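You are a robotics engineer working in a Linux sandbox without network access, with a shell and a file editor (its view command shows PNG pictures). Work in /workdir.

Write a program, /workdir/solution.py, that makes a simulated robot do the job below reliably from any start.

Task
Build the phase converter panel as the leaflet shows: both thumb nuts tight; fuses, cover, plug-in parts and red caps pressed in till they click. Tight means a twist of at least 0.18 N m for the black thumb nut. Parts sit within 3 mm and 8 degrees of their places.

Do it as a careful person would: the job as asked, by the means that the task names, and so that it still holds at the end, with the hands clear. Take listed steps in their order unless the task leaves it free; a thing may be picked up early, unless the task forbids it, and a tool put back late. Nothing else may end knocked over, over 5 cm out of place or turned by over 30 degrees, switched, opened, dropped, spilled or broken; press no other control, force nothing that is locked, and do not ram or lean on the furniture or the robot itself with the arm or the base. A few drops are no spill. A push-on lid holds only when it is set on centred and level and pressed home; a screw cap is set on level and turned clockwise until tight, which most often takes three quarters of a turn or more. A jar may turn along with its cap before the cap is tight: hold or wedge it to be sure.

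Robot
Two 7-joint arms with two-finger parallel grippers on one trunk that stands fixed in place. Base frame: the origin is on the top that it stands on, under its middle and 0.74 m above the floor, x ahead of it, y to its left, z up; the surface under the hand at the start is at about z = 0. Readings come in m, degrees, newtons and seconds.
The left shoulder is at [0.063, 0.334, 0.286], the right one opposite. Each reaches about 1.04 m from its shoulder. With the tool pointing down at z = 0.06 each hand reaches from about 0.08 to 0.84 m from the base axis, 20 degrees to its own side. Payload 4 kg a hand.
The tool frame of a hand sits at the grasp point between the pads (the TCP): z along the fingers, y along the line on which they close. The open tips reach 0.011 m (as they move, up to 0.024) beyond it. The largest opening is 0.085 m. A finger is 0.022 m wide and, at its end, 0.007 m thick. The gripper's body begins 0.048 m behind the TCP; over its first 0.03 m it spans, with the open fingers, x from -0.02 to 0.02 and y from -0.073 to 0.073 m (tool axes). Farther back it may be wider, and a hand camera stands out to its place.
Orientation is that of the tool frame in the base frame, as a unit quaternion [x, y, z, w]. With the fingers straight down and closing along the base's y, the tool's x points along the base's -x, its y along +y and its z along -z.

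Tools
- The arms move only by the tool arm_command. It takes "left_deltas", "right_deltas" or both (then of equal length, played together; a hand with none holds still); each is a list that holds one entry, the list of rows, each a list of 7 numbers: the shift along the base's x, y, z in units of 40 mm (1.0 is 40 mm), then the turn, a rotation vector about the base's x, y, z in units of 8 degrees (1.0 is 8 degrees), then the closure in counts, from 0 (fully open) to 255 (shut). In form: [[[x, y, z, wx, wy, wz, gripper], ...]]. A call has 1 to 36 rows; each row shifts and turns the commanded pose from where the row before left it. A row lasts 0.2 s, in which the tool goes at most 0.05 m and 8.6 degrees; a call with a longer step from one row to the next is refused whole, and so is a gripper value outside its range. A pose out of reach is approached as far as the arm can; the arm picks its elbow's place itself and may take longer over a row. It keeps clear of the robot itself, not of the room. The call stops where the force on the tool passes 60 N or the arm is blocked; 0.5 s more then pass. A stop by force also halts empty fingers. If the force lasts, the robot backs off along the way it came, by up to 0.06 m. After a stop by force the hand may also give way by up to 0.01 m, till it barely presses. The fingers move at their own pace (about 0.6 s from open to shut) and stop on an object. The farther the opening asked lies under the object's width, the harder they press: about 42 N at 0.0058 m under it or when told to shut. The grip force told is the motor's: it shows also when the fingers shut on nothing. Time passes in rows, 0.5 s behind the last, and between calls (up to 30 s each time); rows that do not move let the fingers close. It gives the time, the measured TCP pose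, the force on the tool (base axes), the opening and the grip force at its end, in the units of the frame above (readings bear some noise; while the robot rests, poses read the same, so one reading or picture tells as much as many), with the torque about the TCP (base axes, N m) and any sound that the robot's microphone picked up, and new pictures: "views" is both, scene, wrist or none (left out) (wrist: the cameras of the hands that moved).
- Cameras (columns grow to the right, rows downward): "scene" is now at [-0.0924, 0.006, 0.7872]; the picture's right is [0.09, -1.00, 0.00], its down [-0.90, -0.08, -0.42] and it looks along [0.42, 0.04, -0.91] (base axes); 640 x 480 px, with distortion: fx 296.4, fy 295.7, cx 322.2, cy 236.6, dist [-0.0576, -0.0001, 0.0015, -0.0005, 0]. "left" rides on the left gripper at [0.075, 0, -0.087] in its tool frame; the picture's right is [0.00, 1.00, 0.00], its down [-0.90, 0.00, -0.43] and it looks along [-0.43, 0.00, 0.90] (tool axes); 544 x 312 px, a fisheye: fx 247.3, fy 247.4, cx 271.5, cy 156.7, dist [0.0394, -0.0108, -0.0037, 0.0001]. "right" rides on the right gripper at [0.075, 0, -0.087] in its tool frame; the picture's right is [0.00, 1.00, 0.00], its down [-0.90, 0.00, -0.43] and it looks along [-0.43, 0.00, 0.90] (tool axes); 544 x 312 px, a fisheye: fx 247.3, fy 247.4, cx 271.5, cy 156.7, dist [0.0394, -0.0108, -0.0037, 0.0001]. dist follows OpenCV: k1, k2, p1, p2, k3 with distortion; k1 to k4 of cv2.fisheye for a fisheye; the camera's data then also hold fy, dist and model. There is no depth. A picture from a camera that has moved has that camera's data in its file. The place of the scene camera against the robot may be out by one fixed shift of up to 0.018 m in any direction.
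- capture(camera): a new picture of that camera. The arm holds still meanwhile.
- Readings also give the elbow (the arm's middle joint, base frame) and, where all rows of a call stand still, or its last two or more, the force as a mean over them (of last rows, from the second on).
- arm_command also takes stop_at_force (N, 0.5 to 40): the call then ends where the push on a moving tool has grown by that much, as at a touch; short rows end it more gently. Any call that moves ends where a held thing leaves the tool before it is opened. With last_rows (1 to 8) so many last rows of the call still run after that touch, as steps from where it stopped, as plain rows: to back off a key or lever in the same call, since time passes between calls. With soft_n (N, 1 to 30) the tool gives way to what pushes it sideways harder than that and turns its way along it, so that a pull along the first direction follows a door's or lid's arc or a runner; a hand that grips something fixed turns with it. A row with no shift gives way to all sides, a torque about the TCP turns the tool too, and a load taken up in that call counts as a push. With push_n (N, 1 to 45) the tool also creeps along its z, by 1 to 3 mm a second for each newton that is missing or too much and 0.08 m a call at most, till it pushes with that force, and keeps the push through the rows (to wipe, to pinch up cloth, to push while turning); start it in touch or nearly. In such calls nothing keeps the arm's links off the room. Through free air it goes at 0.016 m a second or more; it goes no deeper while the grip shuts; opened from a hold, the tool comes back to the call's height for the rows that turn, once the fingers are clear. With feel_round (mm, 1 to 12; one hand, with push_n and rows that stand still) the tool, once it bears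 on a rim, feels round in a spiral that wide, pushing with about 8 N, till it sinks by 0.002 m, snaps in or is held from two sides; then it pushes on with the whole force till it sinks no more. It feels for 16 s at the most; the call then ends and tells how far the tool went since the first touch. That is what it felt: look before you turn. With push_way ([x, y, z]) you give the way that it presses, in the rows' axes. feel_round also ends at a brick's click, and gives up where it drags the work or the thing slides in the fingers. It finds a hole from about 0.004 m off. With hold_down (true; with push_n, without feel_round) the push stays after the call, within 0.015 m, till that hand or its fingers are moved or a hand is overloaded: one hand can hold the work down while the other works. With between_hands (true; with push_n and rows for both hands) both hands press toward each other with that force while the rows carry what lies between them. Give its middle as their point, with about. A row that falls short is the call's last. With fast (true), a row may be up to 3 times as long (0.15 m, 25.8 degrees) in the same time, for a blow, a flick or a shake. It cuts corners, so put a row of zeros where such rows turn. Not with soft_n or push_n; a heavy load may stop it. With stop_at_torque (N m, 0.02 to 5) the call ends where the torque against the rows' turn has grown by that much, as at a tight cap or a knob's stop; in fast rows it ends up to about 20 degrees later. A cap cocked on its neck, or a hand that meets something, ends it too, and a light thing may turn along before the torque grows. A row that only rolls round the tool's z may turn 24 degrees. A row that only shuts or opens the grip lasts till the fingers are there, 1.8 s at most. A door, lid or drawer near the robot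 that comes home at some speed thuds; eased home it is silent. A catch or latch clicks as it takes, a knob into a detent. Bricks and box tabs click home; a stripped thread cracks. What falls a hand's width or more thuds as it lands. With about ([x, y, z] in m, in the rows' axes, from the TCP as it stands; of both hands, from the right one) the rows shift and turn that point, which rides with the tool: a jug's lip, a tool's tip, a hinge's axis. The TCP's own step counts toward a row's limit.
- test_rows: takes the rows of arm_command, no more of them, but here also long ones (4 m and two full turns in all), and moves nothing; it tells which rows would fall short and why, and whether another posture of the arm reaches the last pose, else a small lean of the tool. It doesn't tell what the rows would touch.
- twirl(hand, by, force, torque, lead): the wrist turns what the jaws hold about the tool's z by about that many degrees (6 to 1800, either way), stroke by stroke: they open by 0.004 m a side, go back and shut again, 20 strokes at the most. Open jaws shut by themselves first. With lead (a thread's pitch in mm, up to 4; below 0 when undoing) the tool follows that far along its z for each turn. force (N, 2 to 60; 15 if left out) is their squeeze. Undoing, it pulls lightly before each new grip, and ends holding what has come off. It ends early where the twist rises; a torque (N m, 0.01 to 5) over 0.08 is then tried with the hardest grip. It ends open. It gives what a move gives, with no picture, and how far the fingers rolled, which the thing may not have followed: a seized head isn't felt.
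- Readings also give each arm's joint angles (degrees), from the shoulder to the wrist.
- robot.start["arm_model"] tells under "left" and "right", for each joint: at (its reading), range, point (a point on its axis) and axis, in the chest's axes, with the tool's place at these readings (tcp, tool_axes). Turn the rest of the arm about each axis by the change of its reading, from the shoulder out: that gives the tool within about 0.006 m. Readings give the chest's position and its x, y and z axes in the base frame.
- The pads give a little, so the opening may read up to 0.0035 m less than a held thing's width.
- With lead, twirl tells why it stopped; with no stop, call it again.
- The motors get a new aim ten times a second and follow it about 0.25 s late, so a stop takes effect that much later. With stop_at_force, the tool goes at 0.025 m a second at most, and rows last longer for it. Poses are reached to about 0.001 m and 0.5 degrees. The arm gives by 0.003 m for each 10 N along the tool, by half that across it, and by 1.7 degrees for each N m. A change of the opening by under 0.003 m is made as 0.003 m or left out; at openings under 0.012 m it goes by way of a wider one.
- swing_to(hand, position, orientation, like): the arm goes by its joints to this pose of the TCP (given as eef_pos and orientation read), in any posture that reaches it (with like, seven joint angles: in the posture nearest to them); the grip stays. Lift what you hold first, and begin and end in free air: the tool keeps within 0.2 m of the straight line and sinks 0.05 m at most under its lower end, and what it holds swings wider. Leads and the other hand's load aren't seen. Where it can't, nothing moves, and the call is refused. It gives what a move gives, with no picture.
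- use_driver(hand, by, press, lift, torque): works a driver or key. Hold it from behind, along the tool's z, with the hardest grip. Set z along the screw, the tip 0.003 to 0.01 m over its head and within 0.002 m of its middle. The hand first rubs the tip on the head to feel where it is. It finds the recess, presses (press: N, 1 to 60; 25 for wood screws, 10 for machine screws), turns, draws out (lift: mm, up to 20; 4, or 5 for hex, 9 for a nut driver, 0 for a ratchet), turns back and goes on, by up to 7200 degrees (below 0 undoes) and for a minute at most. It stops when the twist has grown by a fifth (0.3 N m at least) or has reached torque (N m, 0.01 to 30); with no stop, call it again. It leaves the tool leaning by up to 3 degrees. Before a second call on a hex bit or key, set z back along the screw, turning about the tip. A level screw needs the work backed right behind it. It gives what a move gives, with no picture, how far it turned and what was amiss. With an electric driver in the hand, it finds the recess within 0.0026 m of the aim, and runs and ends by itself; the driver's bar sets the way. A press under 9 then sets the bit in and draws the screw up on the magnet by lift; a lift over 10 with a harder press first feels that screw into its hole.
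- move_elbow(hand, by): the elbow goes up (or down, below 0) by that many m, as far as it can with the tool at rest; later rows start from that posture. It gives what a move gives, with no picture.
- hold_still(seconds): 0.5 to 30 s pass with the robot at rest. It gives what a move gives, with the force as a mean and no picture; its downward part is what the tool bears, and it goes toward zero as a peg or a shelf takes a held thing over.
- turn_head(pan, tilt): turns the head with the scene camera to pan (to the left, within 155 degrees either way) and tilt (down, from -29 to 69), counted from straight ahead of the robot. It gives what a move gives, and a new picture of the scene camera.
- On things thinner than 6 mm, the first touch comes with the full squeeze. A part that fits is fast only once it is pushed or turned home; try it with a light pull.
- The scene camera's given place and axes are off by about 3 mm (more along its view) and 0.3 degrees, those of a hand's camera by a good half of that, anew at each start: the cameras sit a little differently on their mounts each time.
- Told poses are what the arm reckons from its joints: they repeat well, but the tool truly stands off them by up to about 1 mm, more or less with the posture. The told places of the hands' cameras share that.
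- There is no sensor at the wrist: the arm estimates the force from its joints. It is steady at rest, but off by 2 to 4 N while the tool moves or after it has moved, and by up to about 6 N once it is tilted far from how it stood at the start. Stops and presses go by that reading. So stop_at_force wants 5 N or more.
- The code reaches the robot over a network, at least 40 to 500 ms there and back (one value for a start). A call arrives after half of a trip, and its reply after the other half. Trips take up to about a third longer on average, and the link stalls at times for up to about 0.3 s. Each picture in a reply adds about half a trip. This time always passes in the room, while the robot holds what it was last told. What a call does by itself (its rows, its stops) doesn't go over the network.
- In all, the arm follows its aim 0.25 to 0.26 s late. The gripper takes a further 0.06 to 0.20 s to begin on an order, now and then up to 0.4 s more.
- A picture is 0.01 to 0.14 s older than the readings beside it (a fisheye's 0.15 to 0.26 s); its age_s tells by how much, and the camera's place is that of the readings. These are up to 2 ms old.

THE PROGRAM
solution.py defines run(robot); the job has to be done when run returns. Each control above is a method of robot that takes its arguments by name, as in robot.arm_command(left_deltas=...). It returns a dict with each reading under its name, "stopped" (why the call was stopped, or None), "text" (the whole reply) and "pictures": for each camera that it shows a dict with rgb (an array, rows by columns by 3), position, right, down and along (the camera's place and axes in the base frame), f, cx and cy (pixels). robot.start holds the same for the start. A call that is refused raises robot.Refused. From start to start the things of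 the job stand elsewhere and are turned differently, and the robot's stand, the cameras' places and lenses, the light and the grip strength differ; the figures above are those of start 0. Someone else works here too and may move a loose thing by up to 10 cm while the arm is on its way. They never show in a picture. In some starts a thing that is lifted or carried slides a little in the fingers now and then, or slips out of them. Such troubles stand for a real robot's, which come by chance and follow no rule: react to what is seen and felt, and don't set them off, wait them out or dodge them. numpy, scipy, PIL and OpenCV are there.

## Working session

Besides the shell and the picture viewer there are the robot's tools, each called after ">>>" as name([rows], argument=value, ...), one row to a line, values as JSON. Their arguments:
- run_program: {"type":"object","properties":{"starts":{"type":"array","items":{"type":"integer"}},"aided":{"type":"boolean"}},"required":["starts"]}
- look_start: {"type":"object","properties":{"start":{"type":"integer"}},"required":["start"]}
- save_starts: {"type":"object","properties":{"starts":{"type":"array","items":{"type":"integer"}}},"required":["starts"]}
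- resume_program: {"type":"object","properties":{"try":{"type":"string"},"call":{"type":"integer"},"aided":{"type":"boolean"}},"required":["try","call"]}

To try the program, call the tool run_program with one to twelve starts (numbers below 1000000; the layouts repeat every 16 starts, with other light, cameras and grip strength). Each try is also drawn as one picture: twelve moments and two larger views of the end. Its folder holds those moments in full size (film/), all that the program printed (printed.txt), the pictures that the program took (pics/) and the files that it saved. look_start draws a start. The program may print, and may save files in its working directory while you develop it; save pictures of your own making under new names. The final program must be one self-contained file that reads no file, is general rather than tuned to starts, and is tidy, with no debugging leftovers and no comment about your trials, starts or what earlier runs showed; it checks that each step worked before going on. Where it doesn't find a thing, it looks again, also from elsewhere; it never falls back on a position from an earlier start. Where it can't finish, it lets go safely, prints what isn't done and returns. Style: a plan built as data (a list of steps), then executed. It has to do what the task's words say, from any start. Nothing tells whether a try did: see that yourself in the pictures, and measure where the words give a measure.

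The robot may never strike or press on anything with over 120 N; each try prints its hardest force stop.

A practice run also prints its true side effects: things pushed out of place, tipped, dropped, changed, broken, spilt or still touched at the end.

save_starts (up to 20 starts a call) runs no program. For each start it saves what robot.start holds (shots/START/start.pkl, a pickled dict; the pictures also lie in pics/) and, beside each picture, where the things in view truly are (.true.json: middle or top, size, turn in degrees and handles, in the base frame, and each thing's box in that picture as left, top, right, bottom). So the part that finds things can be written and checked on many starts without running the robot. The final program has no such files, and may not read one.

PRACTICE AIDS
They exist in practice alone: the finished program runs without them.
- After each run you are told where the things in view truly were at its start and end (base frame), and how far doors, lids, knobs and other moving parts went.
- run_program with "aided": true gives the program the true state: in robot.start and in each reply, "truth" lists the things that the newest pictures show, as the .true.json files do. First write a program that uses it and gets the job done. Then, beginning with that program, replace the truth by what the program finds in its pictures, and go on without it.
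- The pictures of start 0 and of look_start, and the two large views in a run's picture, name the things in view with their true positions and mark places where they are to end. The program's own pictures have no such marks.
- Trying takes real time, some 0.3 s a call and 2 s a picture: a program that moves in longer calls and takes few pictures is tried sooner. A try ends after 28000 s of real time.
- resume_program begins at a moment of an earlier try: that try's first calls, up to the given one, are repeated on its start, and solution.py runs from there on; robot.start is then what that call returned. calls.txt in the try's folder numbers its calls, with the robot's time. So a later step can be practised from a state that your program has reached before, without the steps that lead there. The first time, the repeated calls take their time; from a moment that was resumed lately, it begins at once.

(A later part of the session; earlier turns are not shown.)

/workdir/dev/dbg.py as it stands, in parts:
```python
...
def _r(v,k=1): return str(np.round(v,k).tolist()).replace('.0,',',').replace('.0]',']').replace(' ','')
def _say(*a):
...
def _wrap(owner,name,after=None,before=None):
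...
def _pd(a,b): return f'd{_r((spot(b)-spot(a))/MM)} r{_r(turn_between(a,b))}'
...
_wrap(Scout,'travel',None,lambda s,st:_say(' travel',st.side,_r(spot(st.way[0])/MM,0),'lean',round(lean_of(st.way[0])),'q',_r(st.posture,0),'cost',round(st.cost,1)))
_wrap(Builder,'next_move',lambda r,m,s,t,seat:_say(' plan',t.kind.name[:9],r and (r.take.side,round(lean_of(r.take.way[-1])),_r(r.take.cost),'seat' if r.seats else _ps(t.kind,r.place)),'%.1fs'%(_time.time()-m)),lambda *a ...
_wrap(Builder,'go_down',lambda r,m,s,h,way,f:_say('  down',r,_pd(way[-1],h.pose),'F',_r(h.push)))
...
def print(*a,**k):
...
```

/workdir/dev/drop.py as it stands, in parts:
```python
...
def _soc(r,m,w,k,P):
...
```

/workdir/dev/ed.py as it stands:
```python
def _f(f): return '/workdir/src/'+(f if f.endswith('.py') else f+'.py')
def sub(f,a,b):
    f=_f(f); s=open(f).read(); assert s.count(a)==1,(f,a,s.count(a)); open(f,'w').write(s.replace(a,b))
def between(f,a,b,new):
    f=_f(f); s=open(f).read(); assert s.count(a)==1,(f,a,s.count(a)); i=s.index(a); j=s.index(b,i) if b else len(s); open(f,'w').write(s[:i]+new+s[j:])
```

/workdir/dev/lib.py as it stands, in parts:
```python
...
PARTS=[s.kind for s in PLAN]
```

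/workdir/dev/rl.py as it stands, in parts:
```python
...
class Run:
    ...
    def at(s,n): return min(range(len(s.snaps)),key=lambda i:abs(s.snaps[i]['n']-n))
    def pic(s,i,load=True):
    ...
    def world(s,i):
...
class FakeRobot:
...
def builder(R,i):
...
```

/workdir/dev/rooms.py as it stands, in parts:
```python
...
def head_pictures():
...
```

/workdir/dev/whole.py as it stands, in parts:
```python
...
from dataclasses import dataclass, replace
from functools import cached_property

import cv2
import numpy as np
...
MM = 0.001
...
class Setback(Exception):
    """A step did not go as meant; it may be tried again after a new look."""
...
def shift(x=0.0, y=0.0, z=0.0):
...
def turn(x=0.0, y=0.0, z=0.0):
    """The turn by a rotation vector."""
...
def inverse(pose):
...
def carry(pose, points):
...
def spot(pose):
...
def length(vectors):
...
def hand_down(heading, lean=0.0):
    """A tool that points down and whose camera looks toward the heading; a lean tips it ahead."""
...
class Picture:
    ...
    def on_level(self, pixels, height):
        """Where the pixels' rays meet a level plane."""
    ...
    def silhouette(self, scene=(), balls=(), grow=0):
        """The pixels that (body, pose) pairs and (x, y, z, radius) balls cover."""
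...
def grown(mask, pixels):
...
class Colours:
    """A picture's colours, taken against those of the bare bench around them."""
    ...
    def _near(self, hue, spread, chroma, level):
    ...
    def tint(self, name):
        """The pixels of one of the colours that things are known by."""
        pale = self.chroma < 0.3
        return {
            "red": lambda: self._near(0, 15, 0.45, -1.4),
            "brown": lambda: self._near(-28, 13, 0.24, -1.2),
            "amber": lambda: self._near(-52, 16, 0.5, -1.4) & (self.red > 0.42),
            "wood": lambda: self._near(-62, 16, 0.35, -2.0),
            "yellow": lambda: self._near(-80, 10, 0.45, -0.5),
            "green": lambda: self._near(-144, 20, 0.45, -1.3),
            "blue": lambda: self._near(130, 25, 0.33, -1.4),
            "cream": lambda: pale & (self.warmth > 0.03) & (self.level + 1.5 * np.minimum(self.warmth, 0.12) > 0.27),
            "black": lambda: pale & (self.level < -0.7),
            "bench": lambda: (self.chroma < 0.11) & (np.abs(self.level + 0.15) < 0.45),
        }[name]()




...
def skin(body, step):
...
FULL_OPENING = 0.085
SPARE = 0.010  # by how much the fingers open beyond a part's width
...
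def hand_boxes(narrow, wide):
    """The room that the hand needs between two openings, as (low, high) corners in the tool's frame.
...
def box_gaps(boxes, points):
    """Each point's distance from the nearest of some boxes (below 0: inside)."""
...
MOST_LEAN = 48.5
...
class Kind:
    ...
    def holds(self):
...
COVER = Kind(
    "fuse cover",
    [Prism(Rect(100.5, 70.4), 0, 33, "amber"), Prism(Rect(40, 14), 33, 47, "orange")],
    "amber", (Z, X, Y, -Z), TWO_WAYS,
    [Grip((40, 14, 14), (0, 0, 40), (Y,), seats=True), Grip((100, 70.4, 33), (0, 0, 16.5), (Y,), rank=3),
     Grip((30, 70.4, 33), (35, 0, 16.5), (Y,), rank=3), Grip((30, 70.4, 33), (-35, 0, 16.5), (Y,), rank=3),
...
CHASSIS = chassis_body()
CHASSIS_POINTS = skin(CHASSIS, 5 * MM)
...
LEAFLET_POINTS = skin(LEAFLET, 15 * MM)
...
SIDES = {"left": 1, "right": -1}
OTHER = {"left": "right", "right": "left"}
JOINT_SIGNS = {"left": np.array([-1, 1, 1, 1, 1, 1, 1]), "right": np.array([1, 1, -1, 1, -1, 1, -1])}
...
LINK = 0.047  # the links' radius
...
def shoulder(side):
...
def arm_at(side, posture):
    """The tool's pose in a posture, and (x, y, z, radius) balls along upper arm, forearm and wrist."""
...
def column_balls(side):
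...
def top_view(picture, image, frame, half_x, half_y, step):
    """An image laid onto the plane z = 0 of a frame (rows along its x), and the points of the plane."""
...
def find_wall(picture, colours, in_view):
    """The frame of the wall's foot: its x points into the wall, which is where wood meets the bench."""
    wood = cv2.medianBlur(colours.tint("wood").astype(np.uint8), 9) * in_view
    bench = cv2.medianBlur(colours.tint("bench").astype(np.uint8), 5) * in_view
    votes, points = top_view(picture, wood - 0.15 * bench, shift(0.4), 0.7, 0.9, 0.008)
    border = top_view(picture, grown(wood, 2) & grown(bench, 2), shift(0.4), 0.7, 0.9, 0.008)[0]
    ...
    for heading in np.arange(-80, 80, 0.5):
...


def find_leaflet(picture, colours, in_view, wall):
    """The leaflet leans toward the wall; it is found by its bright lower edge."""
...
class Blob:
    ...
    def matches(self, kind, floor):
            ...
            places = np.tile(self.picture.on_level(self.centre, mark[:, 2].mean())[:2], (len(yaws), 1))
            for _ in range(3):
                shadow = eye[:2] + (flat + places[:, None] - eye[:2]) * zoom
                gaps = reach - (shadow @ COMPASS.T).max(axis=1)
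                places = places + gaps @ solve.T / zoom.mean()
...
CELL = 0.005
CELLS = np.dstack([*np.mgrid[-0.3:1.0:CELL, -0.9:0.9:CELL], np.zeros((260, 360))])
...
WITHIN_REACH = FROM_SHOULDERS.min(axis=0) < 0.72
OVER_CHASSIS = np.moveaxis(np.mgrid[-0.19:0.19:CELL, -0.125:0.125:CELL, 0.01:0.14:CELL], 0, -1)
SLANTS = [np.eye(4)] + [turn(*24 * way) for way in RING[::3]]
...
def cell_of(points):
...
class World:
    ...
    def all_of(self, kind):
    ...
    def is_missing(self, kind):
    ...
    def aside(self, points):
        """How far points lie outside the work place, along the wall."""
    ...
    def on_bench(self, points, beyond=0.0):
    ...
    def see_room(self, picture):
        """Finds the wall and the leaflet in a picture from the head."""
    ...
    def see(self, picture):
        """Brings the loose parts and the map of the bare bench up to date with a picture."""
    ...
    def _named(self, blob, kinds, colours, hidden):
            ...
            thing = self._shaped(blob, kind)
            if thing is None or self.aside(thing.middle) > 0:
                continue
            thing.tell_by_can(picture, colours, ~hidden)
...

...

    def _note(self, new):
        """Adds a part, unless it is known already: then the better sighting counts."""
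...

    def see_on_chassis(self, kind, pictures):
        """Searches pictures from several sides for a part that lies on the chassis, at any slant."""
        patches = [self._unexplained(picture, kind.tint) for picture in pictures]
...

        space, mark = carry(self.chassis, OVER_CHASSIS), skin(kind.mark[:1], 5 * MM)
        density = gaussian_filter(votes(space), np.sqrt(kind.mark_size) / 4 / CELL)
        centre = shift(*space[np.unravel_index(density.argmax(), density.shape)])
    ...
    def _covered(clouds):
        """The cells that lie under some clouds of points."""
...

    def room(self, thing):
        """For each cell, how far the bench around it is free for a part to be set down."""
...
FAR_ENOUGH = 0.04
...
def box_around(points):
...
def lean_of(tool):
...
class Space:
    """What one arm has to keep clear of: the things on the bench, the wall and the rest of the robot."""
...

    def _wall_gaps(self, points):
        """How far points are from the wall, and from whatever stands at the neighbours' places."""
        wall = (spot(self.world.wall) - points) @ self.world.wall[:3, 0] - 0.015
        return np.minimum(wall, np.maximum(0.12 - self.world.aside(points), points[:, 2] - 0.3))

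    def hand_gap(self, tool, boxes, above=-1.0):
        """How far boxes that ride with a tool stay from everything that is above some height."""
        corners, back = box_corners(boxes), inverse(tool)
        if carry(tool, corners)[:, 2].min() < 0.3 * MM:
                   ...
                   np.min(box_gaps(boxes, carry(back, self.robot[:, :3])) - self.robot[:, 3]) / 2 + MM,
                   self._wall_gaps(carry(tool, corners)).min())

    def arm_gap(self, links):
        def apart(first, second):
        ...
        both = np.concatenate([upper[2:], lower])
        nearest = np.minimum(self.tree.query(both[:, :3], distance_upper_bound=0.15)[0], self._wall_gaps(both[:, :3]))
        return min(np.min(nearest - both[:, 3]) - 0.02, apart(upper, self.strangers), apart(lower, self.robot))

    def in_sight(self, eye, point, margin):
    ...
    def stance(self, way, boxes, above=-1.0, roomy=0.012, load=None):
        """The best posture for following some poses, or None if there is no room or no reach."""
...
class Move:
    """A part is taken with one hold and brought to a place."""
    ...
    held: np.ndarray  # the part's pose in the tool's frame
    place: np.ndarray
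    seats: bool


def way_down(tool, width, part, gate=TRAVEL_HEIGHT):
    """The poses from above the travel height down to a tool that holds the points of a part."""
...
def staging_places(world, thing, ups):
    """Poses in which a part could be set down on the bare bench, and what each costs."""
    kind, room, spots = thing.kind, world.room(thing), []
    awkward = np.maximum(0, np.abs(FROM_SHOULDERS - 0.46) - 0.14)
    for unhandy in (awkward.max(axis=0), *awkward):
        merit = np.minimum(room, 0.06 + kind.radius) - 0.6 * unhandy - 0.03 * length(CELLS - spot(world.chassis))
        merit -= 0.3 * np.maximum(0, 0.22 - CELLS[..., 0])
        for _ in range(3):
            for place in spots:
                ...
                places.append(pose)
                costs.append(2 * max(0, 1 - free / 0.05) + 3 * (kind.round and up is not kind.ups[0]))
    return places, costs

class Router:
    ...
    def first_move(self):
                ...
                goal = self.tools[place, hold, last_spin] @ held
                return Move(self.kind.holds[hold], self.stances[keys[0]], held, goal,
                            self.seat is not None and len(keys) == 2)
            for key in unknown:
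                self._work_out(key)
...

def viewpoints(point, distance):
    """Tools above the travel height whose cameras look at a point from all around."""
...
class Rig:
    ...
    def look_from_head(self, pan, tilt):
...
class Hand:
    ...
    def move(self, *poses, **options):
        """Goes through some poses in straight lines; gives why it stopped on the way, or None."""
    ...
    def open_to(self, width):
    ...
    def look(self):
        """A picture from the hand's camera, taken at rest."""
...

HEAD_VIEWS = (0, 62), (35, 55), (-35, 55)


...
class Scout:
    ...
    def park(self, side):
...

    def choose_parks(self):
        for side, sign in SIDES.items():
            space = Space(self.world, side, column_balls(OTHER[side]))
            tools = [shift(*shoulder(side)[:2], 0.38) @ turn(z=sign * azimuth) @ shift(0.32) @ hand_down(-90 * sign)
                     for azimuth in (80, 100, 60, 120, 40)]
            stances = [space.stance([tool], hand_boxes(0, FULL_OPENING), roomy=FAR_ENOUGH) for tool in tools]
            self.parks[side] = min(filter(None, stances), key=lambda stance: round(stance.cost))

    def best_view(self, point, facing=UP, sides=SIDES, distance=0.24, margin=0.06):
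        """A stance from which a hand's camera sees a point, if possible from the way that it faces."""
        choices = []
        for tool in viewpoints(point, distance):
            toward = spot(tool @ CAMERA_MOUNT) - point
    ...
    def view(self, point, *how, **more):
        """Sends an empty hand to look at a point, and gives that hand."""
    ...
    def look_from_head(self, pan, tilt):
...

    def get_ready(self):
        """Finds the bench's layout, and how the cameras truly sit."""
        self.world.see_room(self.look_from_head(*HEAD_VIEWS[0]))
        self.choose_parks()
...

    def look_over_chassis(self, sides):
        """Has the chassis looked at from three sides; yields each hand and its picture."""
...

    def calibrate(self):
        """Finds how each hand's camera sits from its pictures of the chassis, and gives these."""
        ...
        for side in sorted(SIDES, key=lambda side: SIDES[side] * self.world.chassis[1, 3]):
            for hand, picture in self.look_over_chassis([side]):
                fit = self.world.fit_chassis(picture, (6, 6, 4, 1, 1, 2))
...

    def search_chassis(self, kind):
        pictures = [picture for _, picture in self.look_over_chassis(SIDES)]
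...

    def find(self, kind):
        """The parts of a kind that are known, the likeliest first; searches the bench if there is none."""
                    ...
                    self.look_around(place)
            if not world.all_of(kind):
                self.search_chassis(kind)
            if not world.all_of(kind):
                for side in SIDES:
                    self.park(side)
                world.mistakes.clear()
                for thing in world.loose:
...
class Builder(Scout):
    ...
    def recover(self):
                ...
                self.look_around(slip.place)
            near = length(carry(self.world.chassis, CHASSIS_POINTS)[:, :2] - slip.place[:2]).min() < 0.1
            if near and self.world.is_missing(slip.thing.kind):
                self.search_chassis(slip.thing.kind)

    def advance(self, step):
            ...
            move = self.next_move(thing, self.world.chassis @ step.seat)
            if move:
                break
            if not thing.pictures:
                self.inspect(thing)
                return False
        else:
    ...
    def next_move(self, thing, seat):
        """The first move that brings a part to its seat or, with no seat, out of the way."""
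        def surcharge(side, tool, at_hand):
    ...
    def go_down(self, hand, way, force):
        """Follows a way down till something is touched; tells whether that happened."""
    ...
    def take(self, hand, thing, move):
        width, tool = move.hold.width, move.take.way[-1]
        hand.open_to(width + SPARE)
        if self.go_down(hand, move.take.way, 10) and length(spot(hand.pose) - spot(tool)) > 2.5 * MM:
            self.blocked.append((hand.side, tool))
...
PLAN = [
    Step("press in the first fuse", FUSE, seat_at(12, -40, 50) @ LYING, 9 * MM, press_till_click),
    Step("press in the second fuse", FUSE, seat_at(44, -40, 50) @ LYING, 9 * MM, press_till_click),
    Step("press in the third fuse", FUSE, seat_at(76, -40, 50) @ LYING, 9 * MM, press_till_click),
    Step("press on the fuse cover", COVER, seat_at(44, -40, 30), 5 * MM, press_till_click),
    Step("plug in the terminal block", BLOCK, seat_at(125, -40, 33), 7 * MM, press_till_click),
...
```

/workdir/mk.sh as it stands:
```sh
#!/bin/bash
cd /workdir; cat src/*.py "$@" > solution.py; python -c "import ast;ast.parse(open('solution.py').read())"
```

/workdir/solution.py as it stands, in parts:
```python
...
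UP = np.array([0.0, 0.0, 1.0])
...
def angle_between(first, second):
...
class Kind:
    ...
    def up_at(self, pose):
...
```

View /tmp/a.png

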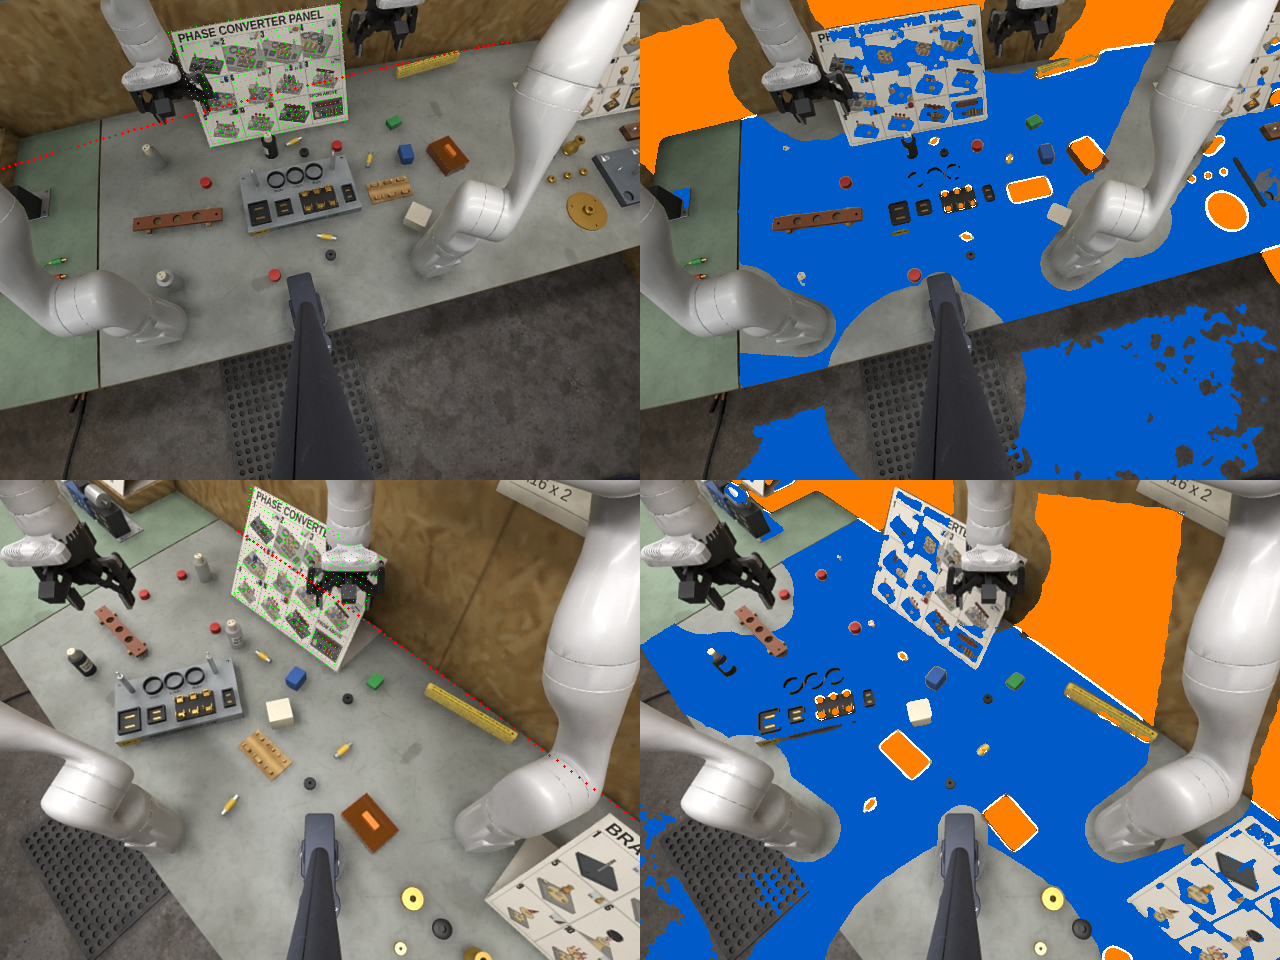

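```bash
cd /workdir/dev && python - <<'EOF'
from ed import *
between('g_find','def find_wall(','def find_leaflet(','''def find_wall(picture, colours, in_view):
    """The frame of the wall's foot: its x points into the wall, which is where wood meets the bench."""
    wood, bench = (cv2.medianBlur(colours.tint(tint).astype(np.uint8), 21) * in_view for tint in ("wood", "bench"))
    votes, points = top_view(picture, wood - 0.15 * bench, shift(0.4), 0.7, 0.9, 0.008)
    border = top_view(picture, grown(wood, 2) & grown(bench, 2), shift(0.4), 0.7, 0.9, 0.008)[0]
    places, best = np.arange(0.3, 1.5, 0.004), (-np.inf, 0, 0)
    for heading in np.arange(-80, 80, 0.5):
        ahead = points @ turn(z=heading)[:3, 0]
        sums, along = (np.histogram(ahead, places - 0.002, weights=image)[0] for image in (votes, border))
        merit = np.cumsum(sums[::-1])[::-1] + 20 * gaussian_filter(along, 1.5)
        best = max(best, (merit.max(), heading, places[merit.argmax()]))
    return turn(z=best[1]) @ shift(best[2])


''')
EOF
time python - < rooms.py
```

```text
 0: (0.0 764 | -206 97) (0.0 748 | -209 98) (0.0 748 | -208 98) 
 1: (0.0 708 | -188 152) (0.0 708 | -189 147) (0.0 708 | -189 147) (0.5 704 | -191 145) (0.5 704 | -191 145) 
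 2: (0.5 748 | -195 72) (1.0 740 | -185 75) (0.0 752 | -198 85) 
 3: (0.0 756 | -194 13) (0.0 760 | -192 13) (0.0 760 | -192 12) (0.5 748 | -191 9) (0.0 748 | -190 13) 
 4: (0.0 772 | -201 -99) (0.0 756 | -201 -105) (0.0 756 | -201 -104) 
 5: (4.5 696 | -148 -89) (0.0 764 | -210 -41) (0.0 764 | -210 -41) 
 6: (0.0 744 | -199 96) (-0.5 768 | -202 96) (-0.5 768 | -202 95) 
 7: (2.5 716 | -103 -209) (0.0 764 | -221 -105) (0.0 764 | -221 -105) 
 8: (0.5 764 | -191 36) (0.0 764 | -187 41) (0.0 764 | -186 40) (-0.5 760 | -187 48) (-0.5 760 | -187 48) 
 9: (0.0 760 | -201 6) (0.5 756 | -201 5) (0.5 756 | -201 5) 
 10: (0.0 708 | -206 54) (0.0 716 | -209 43) (-0.5 716 | -209 47) (0.5 696 | -208 46) (0.5 696 | -209 46) 
 11: (0.0 712 | -199 -50) (0.0 708 | -197 -55) (0.0 708 | -197 -55) (0.0 704 | -195 -47) (0.0 704 | -195 -47) 
 12: (0.0 748 | -206 -117) (0.0 756 | -207 -112) (0.0 756 | -207 -112) (0.0 764 | -210 -107) (0.0 764 | -210 -107) 
 13: (0.0 748 | -208 232) (-0.5 744 | -207 231) (-0.5 744 | -207 232) 
 14: (-46.0 552 | -197 517) (-45.0 556 | -203 508) (-45.0 560 | -198 504) (-45.5 536 | -195 507) (-45.5 548 | -196 510) (-45.0 560 | -198 509) (-45.5 540 | -194 501) (-45.0 548 | -198 514) 
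 15: (-0.5 752 | -197 76) (0.5 768 | -199 56) (0.5 768 | -199 56) (0.0 756 | -195 65) (0.0 756 | -195 66) 
real	0m50.559s
user	0m47.927s
sys	0m1.354s
```

```bash
cd /workdir/dev && python - <<'EOF'
from rooms import *
for L,name,p in head_pictures():
    if name in('shot5','023.62.0'):
        in_view = ~p.silhouette(balls=p.balls, grow=3)
        c = Colours(p, in_view & (length(p.ground - [0.25, 0, 0]) < 0.45))
        pts={'shot5':[(410,69),(428,65),(445,61)],'023.62.0':[(440,216),(470,234),(500,250)]}[name]
        print(name,[(round(c.hue[v,u]),round(c.chroma[v,u],2),round(c.level[v,u],2)) for u,v in pts])
        m=c.tint('wood')&in_view
        print([np.round(np.percentile(x[m],[2,10,50,90,98]),2) for x in (c.hue,c.chroma,c.level)])
EOF
```

```text
shot5 [(-78, np.float32(0.77), np.float32(-0.05)), (-78, np.float32(0.74), np.float32(-0.07)), (-78, np.float32(0.76), np.float32(-0.1))]
[array([-75.96, -67.89, -62.5 , -60.05, -55.73]), array([0.38, 0.44, 0.53, 0.72, 1.25]), array([-1.2 , -0.82, -0.51, -0.17, -0.  ])]
023.62.0 [(-78, np.float32(0.73), np.float32(0.03)), (-78, np.float32(0.71), np.float32(0.01)), (-79, np.float32(0.73), np.float32(0.09))]
[array([-75.02, -63.72, -61.83, -59.81, -56.34]), array([0.4 , 0.45, 0.52, 0.59, 1.32]), array([-0.96, -0.82, -0.58, -0.39,  0.03])]
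```

```bash
cd /workdir/dev && python - <<'EOF'
from ed import *
sub('g_find','.astype(np.uint8), 21) * in_view','.astype(np.uint8), 9) * in_view')
sub('b_camera','self._near(-62, 16, 0.35, -2.0)','self._near(-60, 10, 0.3, -2.0)')
EOF
time python - < rooms.py
```

```text
 0: (0.0 768 | -210 97) (0.0 748 | -209 98) (0.0 748 | -208 98) 
 1: (0.0 708 | -188 152) (0.0 708 | -189 147) (0.0 708 | -189 147) (0.5 700 | -187 145) (0.5 700 | -187 145) 
 2: (0.5 748 | -195 72) (0.0 752 | -198 84) (0.0 752 | -198 85) 
 3: (0.0 756 | -194 13) (0.0 760 | -192 13) (0.0 760 | -192 12) (0.5 748 | -191 9) (0.5 748 | -190 8) 
 4: (0.0 772 | -201 -99) (0.0 756 | -201 -105) (0.0 756 | -201 -104) 
 5: (0.5 760 | -207 -51) (0.0 764 | -210 -41) (0.0 764 | -210 -41) 
 6: (0.0 744 | -199 96) (-0.5 768 | -202 96) (-0.5 768 | -202 95) 
 7: (0.0 756 | -222 -115) (0.0 764 | -221 -105) (0.0 764 | -221 -105) 
 8: (0.5 764 | -191 36) (0.0 764 | -187 41) (0.0 768 | -190 40) (-0.5 760 | -187 48) (-0.5 760 | -187 48) 
 9: (0.0 760 | -201 6) (0.5 756 | -201 5) (0.5 756 | -201 5) 
 10: (-0.5 712 | -211 58) (-0.5 716 | -209 47) (-0.5 716 | -209 47) (0.5 696 | -208 46) (0.5 696 | -209 46) 
 11: (0.0 712 | -199 -50) (0.0 708 | -197 -55) (0.0 708 | -197 -55) (0.0 704 | -195 -47) (0.0 704 | -195 -47) 
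 12: (0.0 748 | -206 -117) (0.0 756 | -207 -112) (0.0 756 | -207 -112) (0.0 760 | -206 -107) (0.0 764 | -210 -107) 
 13: (0.5 748 | -206 228) (0.0 744 | -205 226) (0.0 744 | -205 227) 
 14: (-45.0 560 | -196 510) (-45.0 556 | -203 508) (-45.0 560 | -198 504) (-45.0 540 | -194 504) (-45.5 548 | -196 510) (-45.0 560 | -198 509) (-45.0 544 | -193 498) (-45.0 548 | -198 514) 
 15: (-0.5 752 | -197 76) (0.5 768 | -199 56) (0.5 768 | -199 56) (-0.5 760 | -200 70) (-0.5 760 | -199 70) 
real	0m50.451s
user	0m47.944s
sys	0m1.364s
```

```bash
cd /workdir/dev && python - <<'EOF'
from rl import *
import time
R=Run(23,62); p=R.pic(0)
d=R.snaps[0]; st={}
for s,q in d['postures'].items():
    T=arm_at(s,q)[0]; st.update({s+'_eef_pos':spot(T),s+'_orientation':Rotation.from_matrix(T[:3,:3]).as_quat(),s+'_joint angles':q*JOINT_SIGNS[s],s+'_width':.085,s+'_wrist_force':[0,0,0]})
r=FakeRobot(); r.start=st; b=Builder(r,PARTS); b.world.see_room(p)
for side,sign in SIDES.items():
    space = Space(b.world, side, column_balls(OTHER[side]))
    for az in (80,100,60,120,40,140):
        tool=shift(*shoulder(side)[:2], 0.38) @ turn(z=sign * az) @ shift(0.32) @ hand_down(-90 * sign)
        s=space.stance([tool], hand_boxes(0, FULL_OPENING), roomy=FAR_ENOUGH)
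        print(side,az,np.round(spot(tool),2),s and (round(s.cost,1),np.round(s.posture)), round(space.hand_gap(tool,hand_boxes(0,FULL_OPENING)),3))
print({s:(np.round(spot(h.pose),2),np.round(h.posture)) for s,h in b.hands.items()})
EOF
```

```text
left 80 [0.12 0.65 0.38] (np.float64(0.0), array([ 80.,   1.,  -0.,  92.,   0.,  87., -90.])) 0.04
left 100 [0.   0.65 0.38] (np.float64(0.0), array([100.,   1.,  -0.,  92.,   0.,  87., -90.])) 0.04
left 60 [0.22 0.61 0.38] (np.float64(0.0), array([ 60.,   1.,  -0.,  92.,   0.,  87., -90.])) 0.04
left 120 [-0.1   0.61  0.38] (np.float64(0.0), array([120.,   1.,   0.,  92.,   0.,  87., -90.])) 0.04
left 40 [0.31 0.54 0.38] (np.float64(0.0), array([ 40.,   1.,   0.,  92.,   0.,  87., -90.])) 0.04
left 140 [-0.19  0.54  0.38] (np.float64(0.0), array([140.,   1.,   0.,  92.,   0.,  87., -90.])) 0.04
right 80 [ 0.12 -0.65  0.38] None -0.08
right 100 [ 0.   -0.65  0.38] None 0.001
right 60 [ 0.22 -0.61  0.38] None -0.13
right 120 [-0.1  -0.61  0.38] None 0.04
right 40 [ 0.31 -0.54  0.38] None -0.138
right 140 [-0.19 -0.54  0.38] None 0.04
{'left': (array([0.39, 0.39, 0.32]), array([-108.,  -41.,   70.,  101.,   39.,   95.,  140.])), 'right': (array([ 0.46, -0.05,  0.25]), array([  22.,   28.,   20.,   82.,  -10.,   72., -137.]))}
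```

```bash
cd /workdir/dev && python - <<'EOF'
from ed import *
between('i_space','    def _wall_gaps(','    def hand_gap(','''    def _wall_gaps(self, points):
        return (spot(self.world.wall) - points) @ self.world.wall[:3, 0] - 0.015

    def _room_gaps(self, points):
        """How far points are from the wall, and from whatever stands at the neighbours' places."""
        return np.minimum(self._wall_gaps(points), np.maximum(0.12 - self.world.aside(points), points[:, 2] - 0.3))

''')
sub('i_space','self._wall_gaps(carry(tool, corners)).min())','self._room_gaps(carry(tool, corners)).min())')
sub('i_space','''        nearest = np.minimum(self.tree.query(both[:, :3], distance_upper_bound=0.15)[0], self._wall_gaps(both[:, :3]))
        return min(np.min(nearest - both[:, 3]) - 0.02, apart(upper, self.strangers), apart(lower, self.robot))
''','''        nearest = min(self.tree.query(both[:, :3], distance_upper_bound=0.15)[0].min(),
                      self._wall_gaps(upper[:, :3]).min(), self._room_gaps(lower[:, :3]).min())
        return min(nearest - LINK - 0.02, apart(upper, self.strangers), apart(lower, self.robot))
''')
between('l_scout','    def choose_parks(','    def best_view(','''    def choose_parks(self):
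        """Finds each arm a place out to its side, or as far that way as the wall allows."""
        for side, sign in SIDES.items():
            space = Space(self.world, side, column_balls(OTHER[side]))
            tools = [shift(*shoulder(side)[:2], 0.38) @ turn(z=sign * azimuth) @ shift(radius) @ hand_down(-90 * sign)
                     for azimuth, radius in PARKS]
            stances = [space.stance([tool], hand_boxes(0, FULL_OPENING), roomy=FAR_ENOUGH) for tool in tools]
            if not any(stances):
                raise Setback(f"there is no place for the {side} arm to wait")
            self.parks[side] = min(filter(None, stances), key=lambda stance: round(stance.cost))

''')
sub('l_scout','''HEAD_VIEWS = (0, 62), (35, 55), (-35, 55)
''','''HEAD_VIEWS = (0, 62), (35, 55), (-35, 55)  # pan and tilt
PARKS = (80, 0.32), (60, 0.32), (40, 0.32), (20, 0.26), (0, 0.2), (-20, 0.2), (-40, 0.2)  # from the shoulder
''')
sub('l_scout','''        for _ in range(3):
            try:
                return self.get_ready()''','''        for view in HEAD_VIEWS:
            try:
                return self.get_ready(view)''')
sub('l_scout','''    def get_ready(self):
        """Finds the bench's layout, and how the cameras truly sit."""
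        self.world.see_room(self.look_from_head(*HEAD_VIEWS[0]))''','''    def get_ready(self, view):
        """Finds the bench's layout, and how the cameras truly sit."""
        self.world.see_room(self.look_from_head(*view))''')
sub('m_builder','''                for side in SIDES:
                    self.park(side)
                return''','''                for side in self.parks:
                    self.park(side)
                return''')
EOF
python - <<'EOF'
from rl import *
import time
R=Run(23,62); p=R.pic(0)
d=R.snaps[0]; st={}
for s,q in d['postures'].items():
    T=arm_at(s,q)[0]; st.update({s+'_eef_pos':spot(T),s+'_orientation':Rotation.from_matrix(T[:3,:3]).as_quat(),s+'_joint angles':q*JOINT_SIGNS[s],s+'_width':.085,s+'_wrist_force':[0,0,0]})
r=FakeRobot(); r.start=st; b=Builder(r,PARTS); b.world.see_room(p)
for side,sign in SIDES.items():
    space = Space(b.world, side, column_balls(OTHER[side]))
    for az,rad in PARKS:
        tool=shift(*shoulder(side)[:2], 0.38) @ turn(z=sign * az) @ shift(rad) @ hand_down(-90 * sign)
        s=space.stance([tool], hand_boxes(0, FULL_OPENING), roomy=FAR_ENOUGH)
        print(side,az,np.round(spot(tool),2),s and (round(s.cost,1),np.round(s.posture)), round(space.hand_gap(tool,hand_boxes(0,FULL_OPENING)),3))
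print(p.on_level(np.array([[487,420.]]),0),p.on_level(np.array([[610,334.]]),0.279),p.on_level(np.array([[540,355.]]),0))
EOF
```

```text
left 80 [0.12 0.65 0.38] (np.float64(0.0), array([ 80.,   1.,  -0.,  92.,   0.,  87., -90.])) 0.04
left 60 [0.22 0.61 0.38] (np.float64(0.0), array([ 60.,   1.,  -0.,  92.,   0.,  87., -90.])) 0.04
left 40 [0.31 0.54 0.38] (np.float64(0.0), array([ 40.,   1.,   0.,  92.,   0.,  87., -90.])) 0.04
left 20 [0.3  0.42 0.38] (np.float64(0.0), array([ 20.,  -7.,   0., 100.,   0.,  88., -90.])) 0.04
left 0 [0.26 0.33 0.38] (np.float64(0.0), array([  0., -16.,   0., 106.,   0.,  90., -90.])) 0.04
left -20 [0.25 0.26 0.38] (np.float64(0.0), array([-20., -16.,   0., 106.,   0.,  90., -90.])) 0.04
left -40 [0.21 0.2  0.38] (np.float64(0.0), array([-40., -16.,   0., 106.,   0.,  90., -90.])) 0.04
right 80 [ 0.12 -0.65  0.38] None -0.08
right 60 [ 0.22 -0.61  0.38] None -0.13
right 40 [ 0.31 -0.54  0.38] None -0.138
right 20 [ 0.3  -0.42  0.38] None -0.062
right 0 [ 0.26 -0.33  0.38] (np.float64(2.2), array([  0., -16.,   0., 106.,   0.,  90.,  90.])) 0.018
right -20 [ 0.25 -0.26  0.38] (np.float64(0.0), array([ 20., -16.,   0., 106.,   0.,  90.,  90.])) 0.04
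right -40 [ 0.21 -0.2   0.38] (np.float64(0.0), array([ 40., -16.,   0., 106.,   0.,  90.,  90.])) 0.04
[[-0.07719831 -0.32684436  0.        ]] [[ 0.02681274 -0.41774991  0.279     ]] [[ 0.04707421 -0.4682112   0.        ]]
```

```bash
cd /workdir/dev && cp -r ../src ../src_bak8 && python - <<'EOF'
from ed import *
# --- coaxing
sub('j_routes','''    place: np.ndarray
    seats: bool
''','''    place: np.ndarray  # None: any place on the bench will do
    seats: bool
    opening: float  # of the fingers on their way down
''')
sub('j_routes','''                return Move(self.kind.holds[hold], self.stances[keys[0]], held, goal,
                            self.seat is not None and len(keys) == 2)
''','''                hold, seats = self.kind.holds[hold], self.seat is not None and len(keys) == 2
                return Move(hold, self.stances[keys[0]], held, goal, seats, hold.width + SPARE)
''')
sub('j_routes','''def viewpoints(''','''def coaxing_move(spaces, thing, surcharge):
    """A move for a part in a tight spot, or None.

    The hand comes down off its middle or askew, and the closing fingers push the part straight.
    """
    kind, part, choices = thing.kind, carry(thing.pose, thing.kind.points), []
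    for hold, spin in product(kind.holds, kind.turns):
        exact = thing.pose @ spin @ hold.pose
        if lean_of(exact) < MOST_LEAN + 8 and abs(exact[2, 1]) < 0.2:
            held, upright = inverse(exact) @ thing.pose, shift(*spot(exact))
            for side, yaw, aside, tilt in product(SIDES, (0, 18, -18, 35, -35), (0, 12, -12, 24, -24), (0, 12, -12)):
                cost = abs(yaw) / 15 + abs(aside) / 10 + abs(tilt) / 5 + lean_of(exact) / 25 + hold.rank / 2
                choices.append((cost, side, hold, held, exact, upright, yaw, aside, tilt))
    return None


def viewpoints(''')
between('j_routes','def coaxing_move(','def viewpoints(','''def coaxing_move(spaces, thing, surcharge):
    """A move for a part in a tight spot, or None.

    The hand comes down askew or off the part's middle, and the closing fingers push the part straight.
    """
    kind, part, choices = thing.kind, carry(thing.pose, thing.kind.points), []
    errors = [(abs(yaw) / 15 + abs(aside) / 10 + abs(tilt) / 5, turn(z=yaw), shift(y=aside * MM) @ turn(x=tilt))
              for yaw, aside, tilt in product((0, 18, -18, 35, -35), (0, 12, -12, 24, -24), (0, 12, -12))]
    for hold, spin in product(kind.holds, kind.turns[::2] if kind.round else kind.turns):
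        exact = thing.pose @ spin @ hold.pose
        if lean_of(exact) < MOST_LEAN + 8 and abs(exact[2, 1]) < 0.2:
            centre, held = shift(*spot(exact)), inverse(exact) @ thing.pose
            for side in SIDES:
                usual = lean_of(exact) / 25 + hold.rank / 2 + surcharge(side, exact, True) / 3
                choices += [(usual + cost, side, hold, held, centre @ yaw @ inverse(centre) @ exact @ offset)
                            for cost, yaw, offset in errors]
    for _, side, hold, held, tool in sorted(choices, key=lambda choice: choice[0])[:6000]:
        if spaces[side].hand_gap(tool, hand_boxes(hold.width, hold.width + SPARE)) < 2 * MM:
            continue
        local = carry(inverse(tool), part)
        opening = next((opening for opening in np.linspace(hold.width + SPARE, FULL_OPENING, 6)
                        if box_gaps(hand_boxes(opening, opening), local).min() > 3 * MM), None)
        stance = opening and spaces[side].stance(way_down(tool, hold.width, part), hand_boxes(hold.width, opening),
                                                 load=box_around(local))
        if stance and np.isfinite(surcharge(side, tool, False)):
            return Move(hold, stance, held, None, False, opening)
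    return None


''')
sub('a_base','''from functools import cached_property
''','''from functools import cached_property
from itertools import product
''')
sub('m_builder','''            if move:
                return move
        return None

    def clearing_move''','''            if move:
                return move
        return coaxing_move(spaces, thing, surcharge) if thing.pictures else None

    def clearing_move''')
sub('m_builder','''        hand.open_to(width + SPARE)
        if self.go_down(hand, move.take.way, 10)''','''        hand.open_to(move.opening)
        if self.go_down(hand, move.take.way, 10)''')
sub('m_builder','''            hand.open_to(width + SPARE)
            thing.misses''','''            hand.open_to(move.opening)
            thing.misses''')
# --- staging away from tall things and edges
sub('j_routes','''    kind, room, spots = thing.kind, world.room(thing), []
''','''    kind, room, spots = thing.kind, world.room(thing), []
    cornered = np.maximum(0, 1 - world.openness() / 0.2)
''')
sub('j_routes','''        merit -= 0.3 * np.maximum(0, 0.22 - CELLS[..., 0])
''','''        merit -= 0.3 * np.maximum(0, 0.22 - CELLS[..., 0]) + 0.05 * cornered
''')
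sub('j_routes','''                costs.append(2 * max(0, 1 - free / 0.05) + 3 * (kind.round and up is not kind.ups[0]))
''','''                costs.append(2 * max(0, 1 - free / 0.05) + 5 * cornered[tuple(cell_of(np.array([x, y])))]
                             + 3 * (kind.round and up is not kind.ups[0]))
''')
sub('h_world','''    def room(self, thing):''','''    def openness(self):
        """For each cell, how far it is from the leaflet, the wall and the edges of the work place."""
        inside = self.on_bench(CELLS) & ~self._covered([carry(self.leaflet, LEAFLET_POINTS)])
        return cv2.distanceTransform(inside.astype(np.uint8), cv2.DIST_L2, 5) * CELL

    def room(self, thing):''')
# --- ghosts
sub('h_world','''            if thing is None or self.aside(thing.middle) > 0:
''','''            if thing is None or self.aside(thing.middle) > 0 or self._is_buried(thing):
''')
sub('h_world','''    def _note(self, new):''','''    def _is_buried(self, thing):
        """Whether a part's middle would lie inside the chassis or inside a part of another colour."""
        others = [(other.kind.body, other.pose) for other in self.loose
                  if other.sure and other.kind.tint != thing.kind.tint]
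        return any(box_gaps(box_around(body[0].hull), carry(inverse(pose), [thing.middle])) < -3 * MM
                   for body, pose in [(CHASSIS, self.chassis), *others])

    def _note(self, new):''')
# --- askew search at any place
sub('h_world','''OVER_CHASSIS = np.moveaxis(np.mgrid[-0.19:0.19:CELL, -0.125:0.125:CELL, 0.01:0.14:CELL], 0, -1)''',
'''NEARBY = np.moveaxis(np.mgrid[-0.19:0.19:CELL, -0.19:0.19:CELL, 0.005:0.14:CELL], 0, -1)''')
sub('h_world','''    def see_on_chassis(self, kind, pictures):
        """Searches pictures from several sides for a part that lies on the chassis, at any slant."""''','''    def see_askew(self, kind, place, pictures):
        """Searches pictures of a place from several sides for a part that lies on something, at any slant."""''')
sub('h_world','''        space, mark = carry(self.chassis, OVER_CHASSIS), skin(kind.mark[:1], 5 * MM)
        density = gaussian_filter(votes(space), np.sqrt(kind.mark_size) / 4 / CELL)''','''        space, mark = place * [1, 1, 0] + NEARBY, skin(kind.mark[:1], 5 * MM)
        density = gaussian_filter(votes(space) * self.on_bench(space), np.sqrt(kind.mark_size) / 4 / CELL)''')
between('l_scout','    def look_over_chassis(','    def calibrate(','''    def look_from_around(self, place, sides):
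        """Has a place looked at from three sides; yields each hand and its picture."""
        for heading in (20, 140, 260):
            with suppress(Setback):
                facing = carry(turn(z=heading), [0.45, 0, 1])
                hand = self.view(place * [1, 1, 0] + 0.04 * Z, facing, sides, 0.28, 0.09)
                yield hand, hand.look()

''')
sub('l_scout','self.look_over_chassis([side])','self.look_from_around(spot(self.world.chassis), [side])')
between('l_scout','    def search_chassis(','    def find(','''    def search_closely(self, kind, place):
        """Searches around a place for a part that may lean on something or lie on the chassis."""
        pictures = []
        for _, picture in self.look_from_around(place, SIDES):
            self.world.see(picture)
            pictures.append(picture)
            if not self.world.is_missing(kind):
                return
        if len(pictures) > 1:
            self.world.see_askew(kind, place, pictures)

''')
sub('l_scout','''            if not world.all_of(kind):
                self.search_chassis(kind)
''','''            for place in [*(place for other, place in world.mistakes if other is kind), spot(world.chassis)][-3:]:
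                if not world.all_of(kind):
                    self.search_closely(kind, place)
''')
sub('m_builder','''            near = length(carry(self.world.chassis, CHASSIS_POINTS)[:, :2] - slip.place[:2]).min() < 0.1
            if near and self.world.is_missing(slip.thing.kind):
                self.search_chassis(slip.thing.kind)
''','''            if self.world.is_missing(slip.thing.kind):
                self.search_closely(slip.thing.kind, slip.place)
''')
EOF
grep -n "see_on_chassis\|search_chassis" ../dev/*.py | grep -v whole; python - <<'EOF'
from rl import *
import time
R=Run(23,59); i=R.at(208); b=builder(R,i); w=b.world
t=w.all_of(COVER)[0]; t.pictures=[1]
t0=time.time(); m=b.next_move(t,w.chassis@PLAN[3].seat); print(time.time()-t0)
tool=m.take.way[-1]; print(m.take.side,m.take.cost,m.opening,m.hold.width,np.round(tool,3),np.round(inverse(tool@m.held)@t.pose,3))
i=R.at(169); b=builder(R,i); w=b.world; t=w.all_of(COVER)[0]
m=b.next_move(t,w.chassis@PLAN[3].seat); print(np.round(spot(m.place),3))
EOF
```

```text
../dev/drop.py:32:_wrap(World,'see_on_chassis',_soc,lambda *a:len(_fits))
5.9987406730651855
left 3.87957830658872 0.0484 0.014 [[ 0.08   0.997  0.     0.587]
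 [ 0.997 -0.08  -0.     0.235]
 [-0.     0.    -1.     0.059]
 [ 0.     0.     0.     1.   ]] [[ 0.819  0.574 -0.     0.   ]
 [-0.574  0.819  0.    -0.   ]
 [ 0.     0.     1.    -0.   ]
 [ 0.     0.     0.     1.   ]]
[ 0.42  -0.445  0.   ]
```

```bash
cd /workdir && cat rs.sh; cat dev/res*.py 2>/dev/null | head -40; cat dev/drop.py; sed -n '204,209p' runs/023_start59/calls.txt | cut -c1-150
```

```text
#!/bin/bash
# rs.sh RUNDIR CALL STEPS_DONE [extra]
cd /workdir; echo "_FROM,_CALL,_DONE='$1',$2,$3" > dev/res0.py; ./mk.sh dev/dbg.py dev/res0.py dev/res.py $4


# ---- resume harness ----
def _restore(s):
    snaps=pickle.load(open(f'/workdir/runs/{_FROM}/snaps.pkl','rb')); past=[d for d in snaps if d['n']<=_CALL]; d=past[-1]; w=s.world
    _n[0]=_CALL; w.wall,w.leaflet,w.chassis=d['wall'],d['leaflet'],d['chassis']
    later=[e for e in snaps if e['n']>_CALL]; e=later[0] if later else d
    w.seated=[(_KN[k],P) for k,P in e['seated']]; w.loose=[Thing(_KN[l[0]],l[1],l[2],() if l[3] else [l[1]]) for l in e['loose']]
    w.ground=cv2.imdecode(e['ground'],0).astype(int); s.choose_parks()
    for d in past:
        if d['side']=='scene': s.head_error=d['pose']@inverse(d['told'])
        else: s.hands[d['side']].mount=inverse(d['told'])@d['pose']
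    for h in s.hands.values(): h.closure=SHUT*(1-h.width/FULL_OPENING)
Scout.start=_restore
_parts=[s.kind for s in PLAN]; _winit=World.__init__
World.__init__=lambda s,parts:_winit(s,_parts)
del PLAN[:_DONE]
_FROM,_CALL,_DONE='017_start2',421,11


# ---- drop test ----
import random as _random
_rng=_random.Random(); _dropped=set(); _cur=[None]
_lu=Builder.line_up
def _line_up(s,hand,seat):
    way=_lu(s,hand,seat); step=_cur[0]
    if step.words not in _dropped and _rng.random()<0.55:
        _dropped.add(step.words)
        for _ in range(20):
            xy=carry(s.world.chassis,[_rng.uniform(-.14,.14),_rng.uniform(-.08,.08),0]); T=shift(*(xy-spot(hand.pose))*[1,1,0]+[0,0,0.005])@hand.pose@turn(z=_rng.uniform(-25,25))
            sp=s.space(hand.side)
            if all(sp.stance([T],hand.boxes()) for T in (T,)) and hand.reaches([T]) and sp.path(hand.posture,sp.stance([T],hand.boxes()).posture,hand.boxes()):
                s.go_to(sp.stance([T],hand.boxes())); break
        load=hand.let_go(); _say('## DROP',load.thing.kind.name,_r(carry(inverse(s.world.chassis),spot(hand.pose))/MM,0))
        raise Slip(load.thing,spot(hand.pose))
    _dropped.add(step.words)
    return way
Builder.line_up=_line_up
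_co=Builder.carry_out
def _carry(s,step):
    _cur[0]=step
    if step.kind is NUT: step.fasten=leave_standing
    try: _co(s,step)
    except Unfinished as e: print('GAVE UP',step.words,e); s.withdraw()
Builder.carry_out=_carry
MOST_SETBACKS=6
def _soc(r,m,w,k,P):
    b=max(_fits[m:],key=lambda f:f.evidence); x=carry(b.pose,k.middle)
    _say('## ONCHASSIS',k.name,'%.2f/%.0f'%(b.score,b.weight),_r(carry(inverse(w.chassis),x)/MM,0),'tilt %.0f'%angle_between(b.pose[:3,:3]@k.up_at(b.pose),UP),_near(k,x))
_wrap(World,'see_on_chassis',_soc,lambda *a:len(_fits))
204 485.0 s arm_command
205 492.2 s swing_to
206 493.1 s arm_command
207 503.0 s swing_to
208 503.9 s arm_command
209 514.2 s swing_to
```

```bash
cd /workdir && python - <<'EOF'
s=open('dev/drop.py').read()
i=s.index('def _soc'); 
open('dev/drop.py','w').write(s[:i])
open('dev/dbg.py','a').write('''def _soc(r,m,w,k,place,P):
    b=max(_fits[m:],key=lambda f:f.evidence); x=carry(b.pose,k.middle)
    _say('## ASKEW',k.name,'%.2f/%.0f'%(b.score,b.weight),_r(x/MM,0),'tilt %.0f'%angle_between(b.pose[:3,:3]@k.up_at(b.pose),UP),_near(k,x))
_wrap(World,'see_askew',_soc,lambda *a:len(_fits))
_wrap(globals(),'coaxing_move',lambda r,m,sp,t,su:_say('## COAX',t.kind.name,r and (r.take.side,round(r.opening,3),_pd(r.take.way[-1]@r.held,t.pose))))
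''')
EOF
./rs.sh 023_start59 206 3; echo "del PLAN[2:]" >> solution.py
```

```text
(no output)
```

>>> resume_program(try="023_start59", call=206, aided=true)

```text
start 59: the program ran to its end; ended at 502 s after 3 calls; force stops 0; side effects: none; picture: runs/025_start59/film.png
truly, at the start (base frame, m): panel chassis middle [0.252, -0.062, 0.056], turned -90.0 degrees; run capacitor middle [0.387, 0.22, 0.044], turned 4.0 degrees; start capacitor middle [0.325, 0.292, 0.044], turned -110.0 degrees; run capacitor middle [0.425, 0.043, 0.044], turned -8.0 degrees; brown clamp strap middle [0.191, 0.254, 0.016], turned -68.0 degrees; red terminal cap middle [0.424, 0.419, 0.009], turned -81.0 degrees; red terminal cap middle [0.405, 0.312, 0.009], turned 109.0 degrees; red terminal cap middle [0.3, 0.145, 0.009], turned -126.0 degrees; black thumb nut middle [0.37, -0.245, 0.008], turned -81.0 degrees; black thumb nut middle [0.386, -0.086, 0.008], turned 109.0 degrees; white contactor middle [0.555, -0.429, 0.022], turned 50.0 degrees; blue start relay middle [0.3, -0.451, 0.017], turned -91.0 degrees; green terminal block middle [0.306, -0.265, 0.01], turned -128.0 degrees; cartridge fuse middle [0.481, -0.351, 0.007], turned -100.0 degrees; cartridge fuse middle [0.403, -0.309, 0.007], turned 42.0 degrees; cartridge fuse middle [0.3, -0.351, 0.007], turned -34.0 degrees
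truly, at the end (base frame, m): panel chassis middle [0.252, -0.062, 0.056], turned -90.0 degrees; run capacitor middle [0.387, 0.22, 0.044], turned 4.0 degrees; start capacitor middle [0.325, 0.292, 0.044], turned -110.0 degrees; run capacitor middle [0.425, 0.043, 0.044], turned -8.0 degrees; brown clamp strap middle [0.191, 0.254, 0.016], turned -68.0 degrees; red terminal cap middle [0.424, 0.419, 0.009], turned -81.0 degrees; red terminal cap middle [0.405, 0.312, 0.009], turned 109.0 degrees; red terminal cap middle [0.3, 0.145, 0.009], turned -126.0 degrees; black thumb nut middle [0.37, -0.245, 0.008], turned -81.0 degrees; black thumb nut middle [0.386, -0.086, 0.008], turned 109.0 degrees; white contactor middle [0.555, -0.429, 0.022], turned 50.0 degrees; blue start relay middle [0.3, -0.451, 0.017], turned -91.0 degrees; green terminal block middle [0.306, -0.265, 0.01], turned -128.0 degrees; cartridge fuse middle [0.211, -0.105, 0.05], turned 90.0 degrees; cartridge fuse middle [0.211, -0.073, 0.05], turned -90.0 degrees; cartridge fuse middle [0.211, -0.137, 0.05], turned 90.0 degrees
seated 3, 1 pictures, 407s real, cpu 12s
                                                                                                                                          ~~~^^^^^^^^^^^^^^^^
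  File "solution.py", line 2597, in _ps
    def _ps(k,P): return f'{k.name[:9]} {_r(carry(P,k.middle)/MM,0)} up{k.up_at(P).astype(int).tolist()} z{bearing(P[:3,2]):.0f}'
                                            ~~~~~^^^^^^^^^^^^
  File "solution.py", line 60, in carry
    return np.asarray(points, float) @ pose[:3, :3].T + pose[:3, 3]
                                       ~~~~^^^^^^^^
TypeError: 'NoneType' object is not subscriptable
```

```bash
cd /workdir && sed -i "s/'seat' if r.seats else _ps(t.kind,r.place))/'seat' if r.seats else 'any' if r.place is None else _ps(t.kind,r.place))/" dev/dbg.py && ./rs.sh 023_start59 206 3; echo "del PLAN[1:]" >> solution.py
```

```text
(no output)
```

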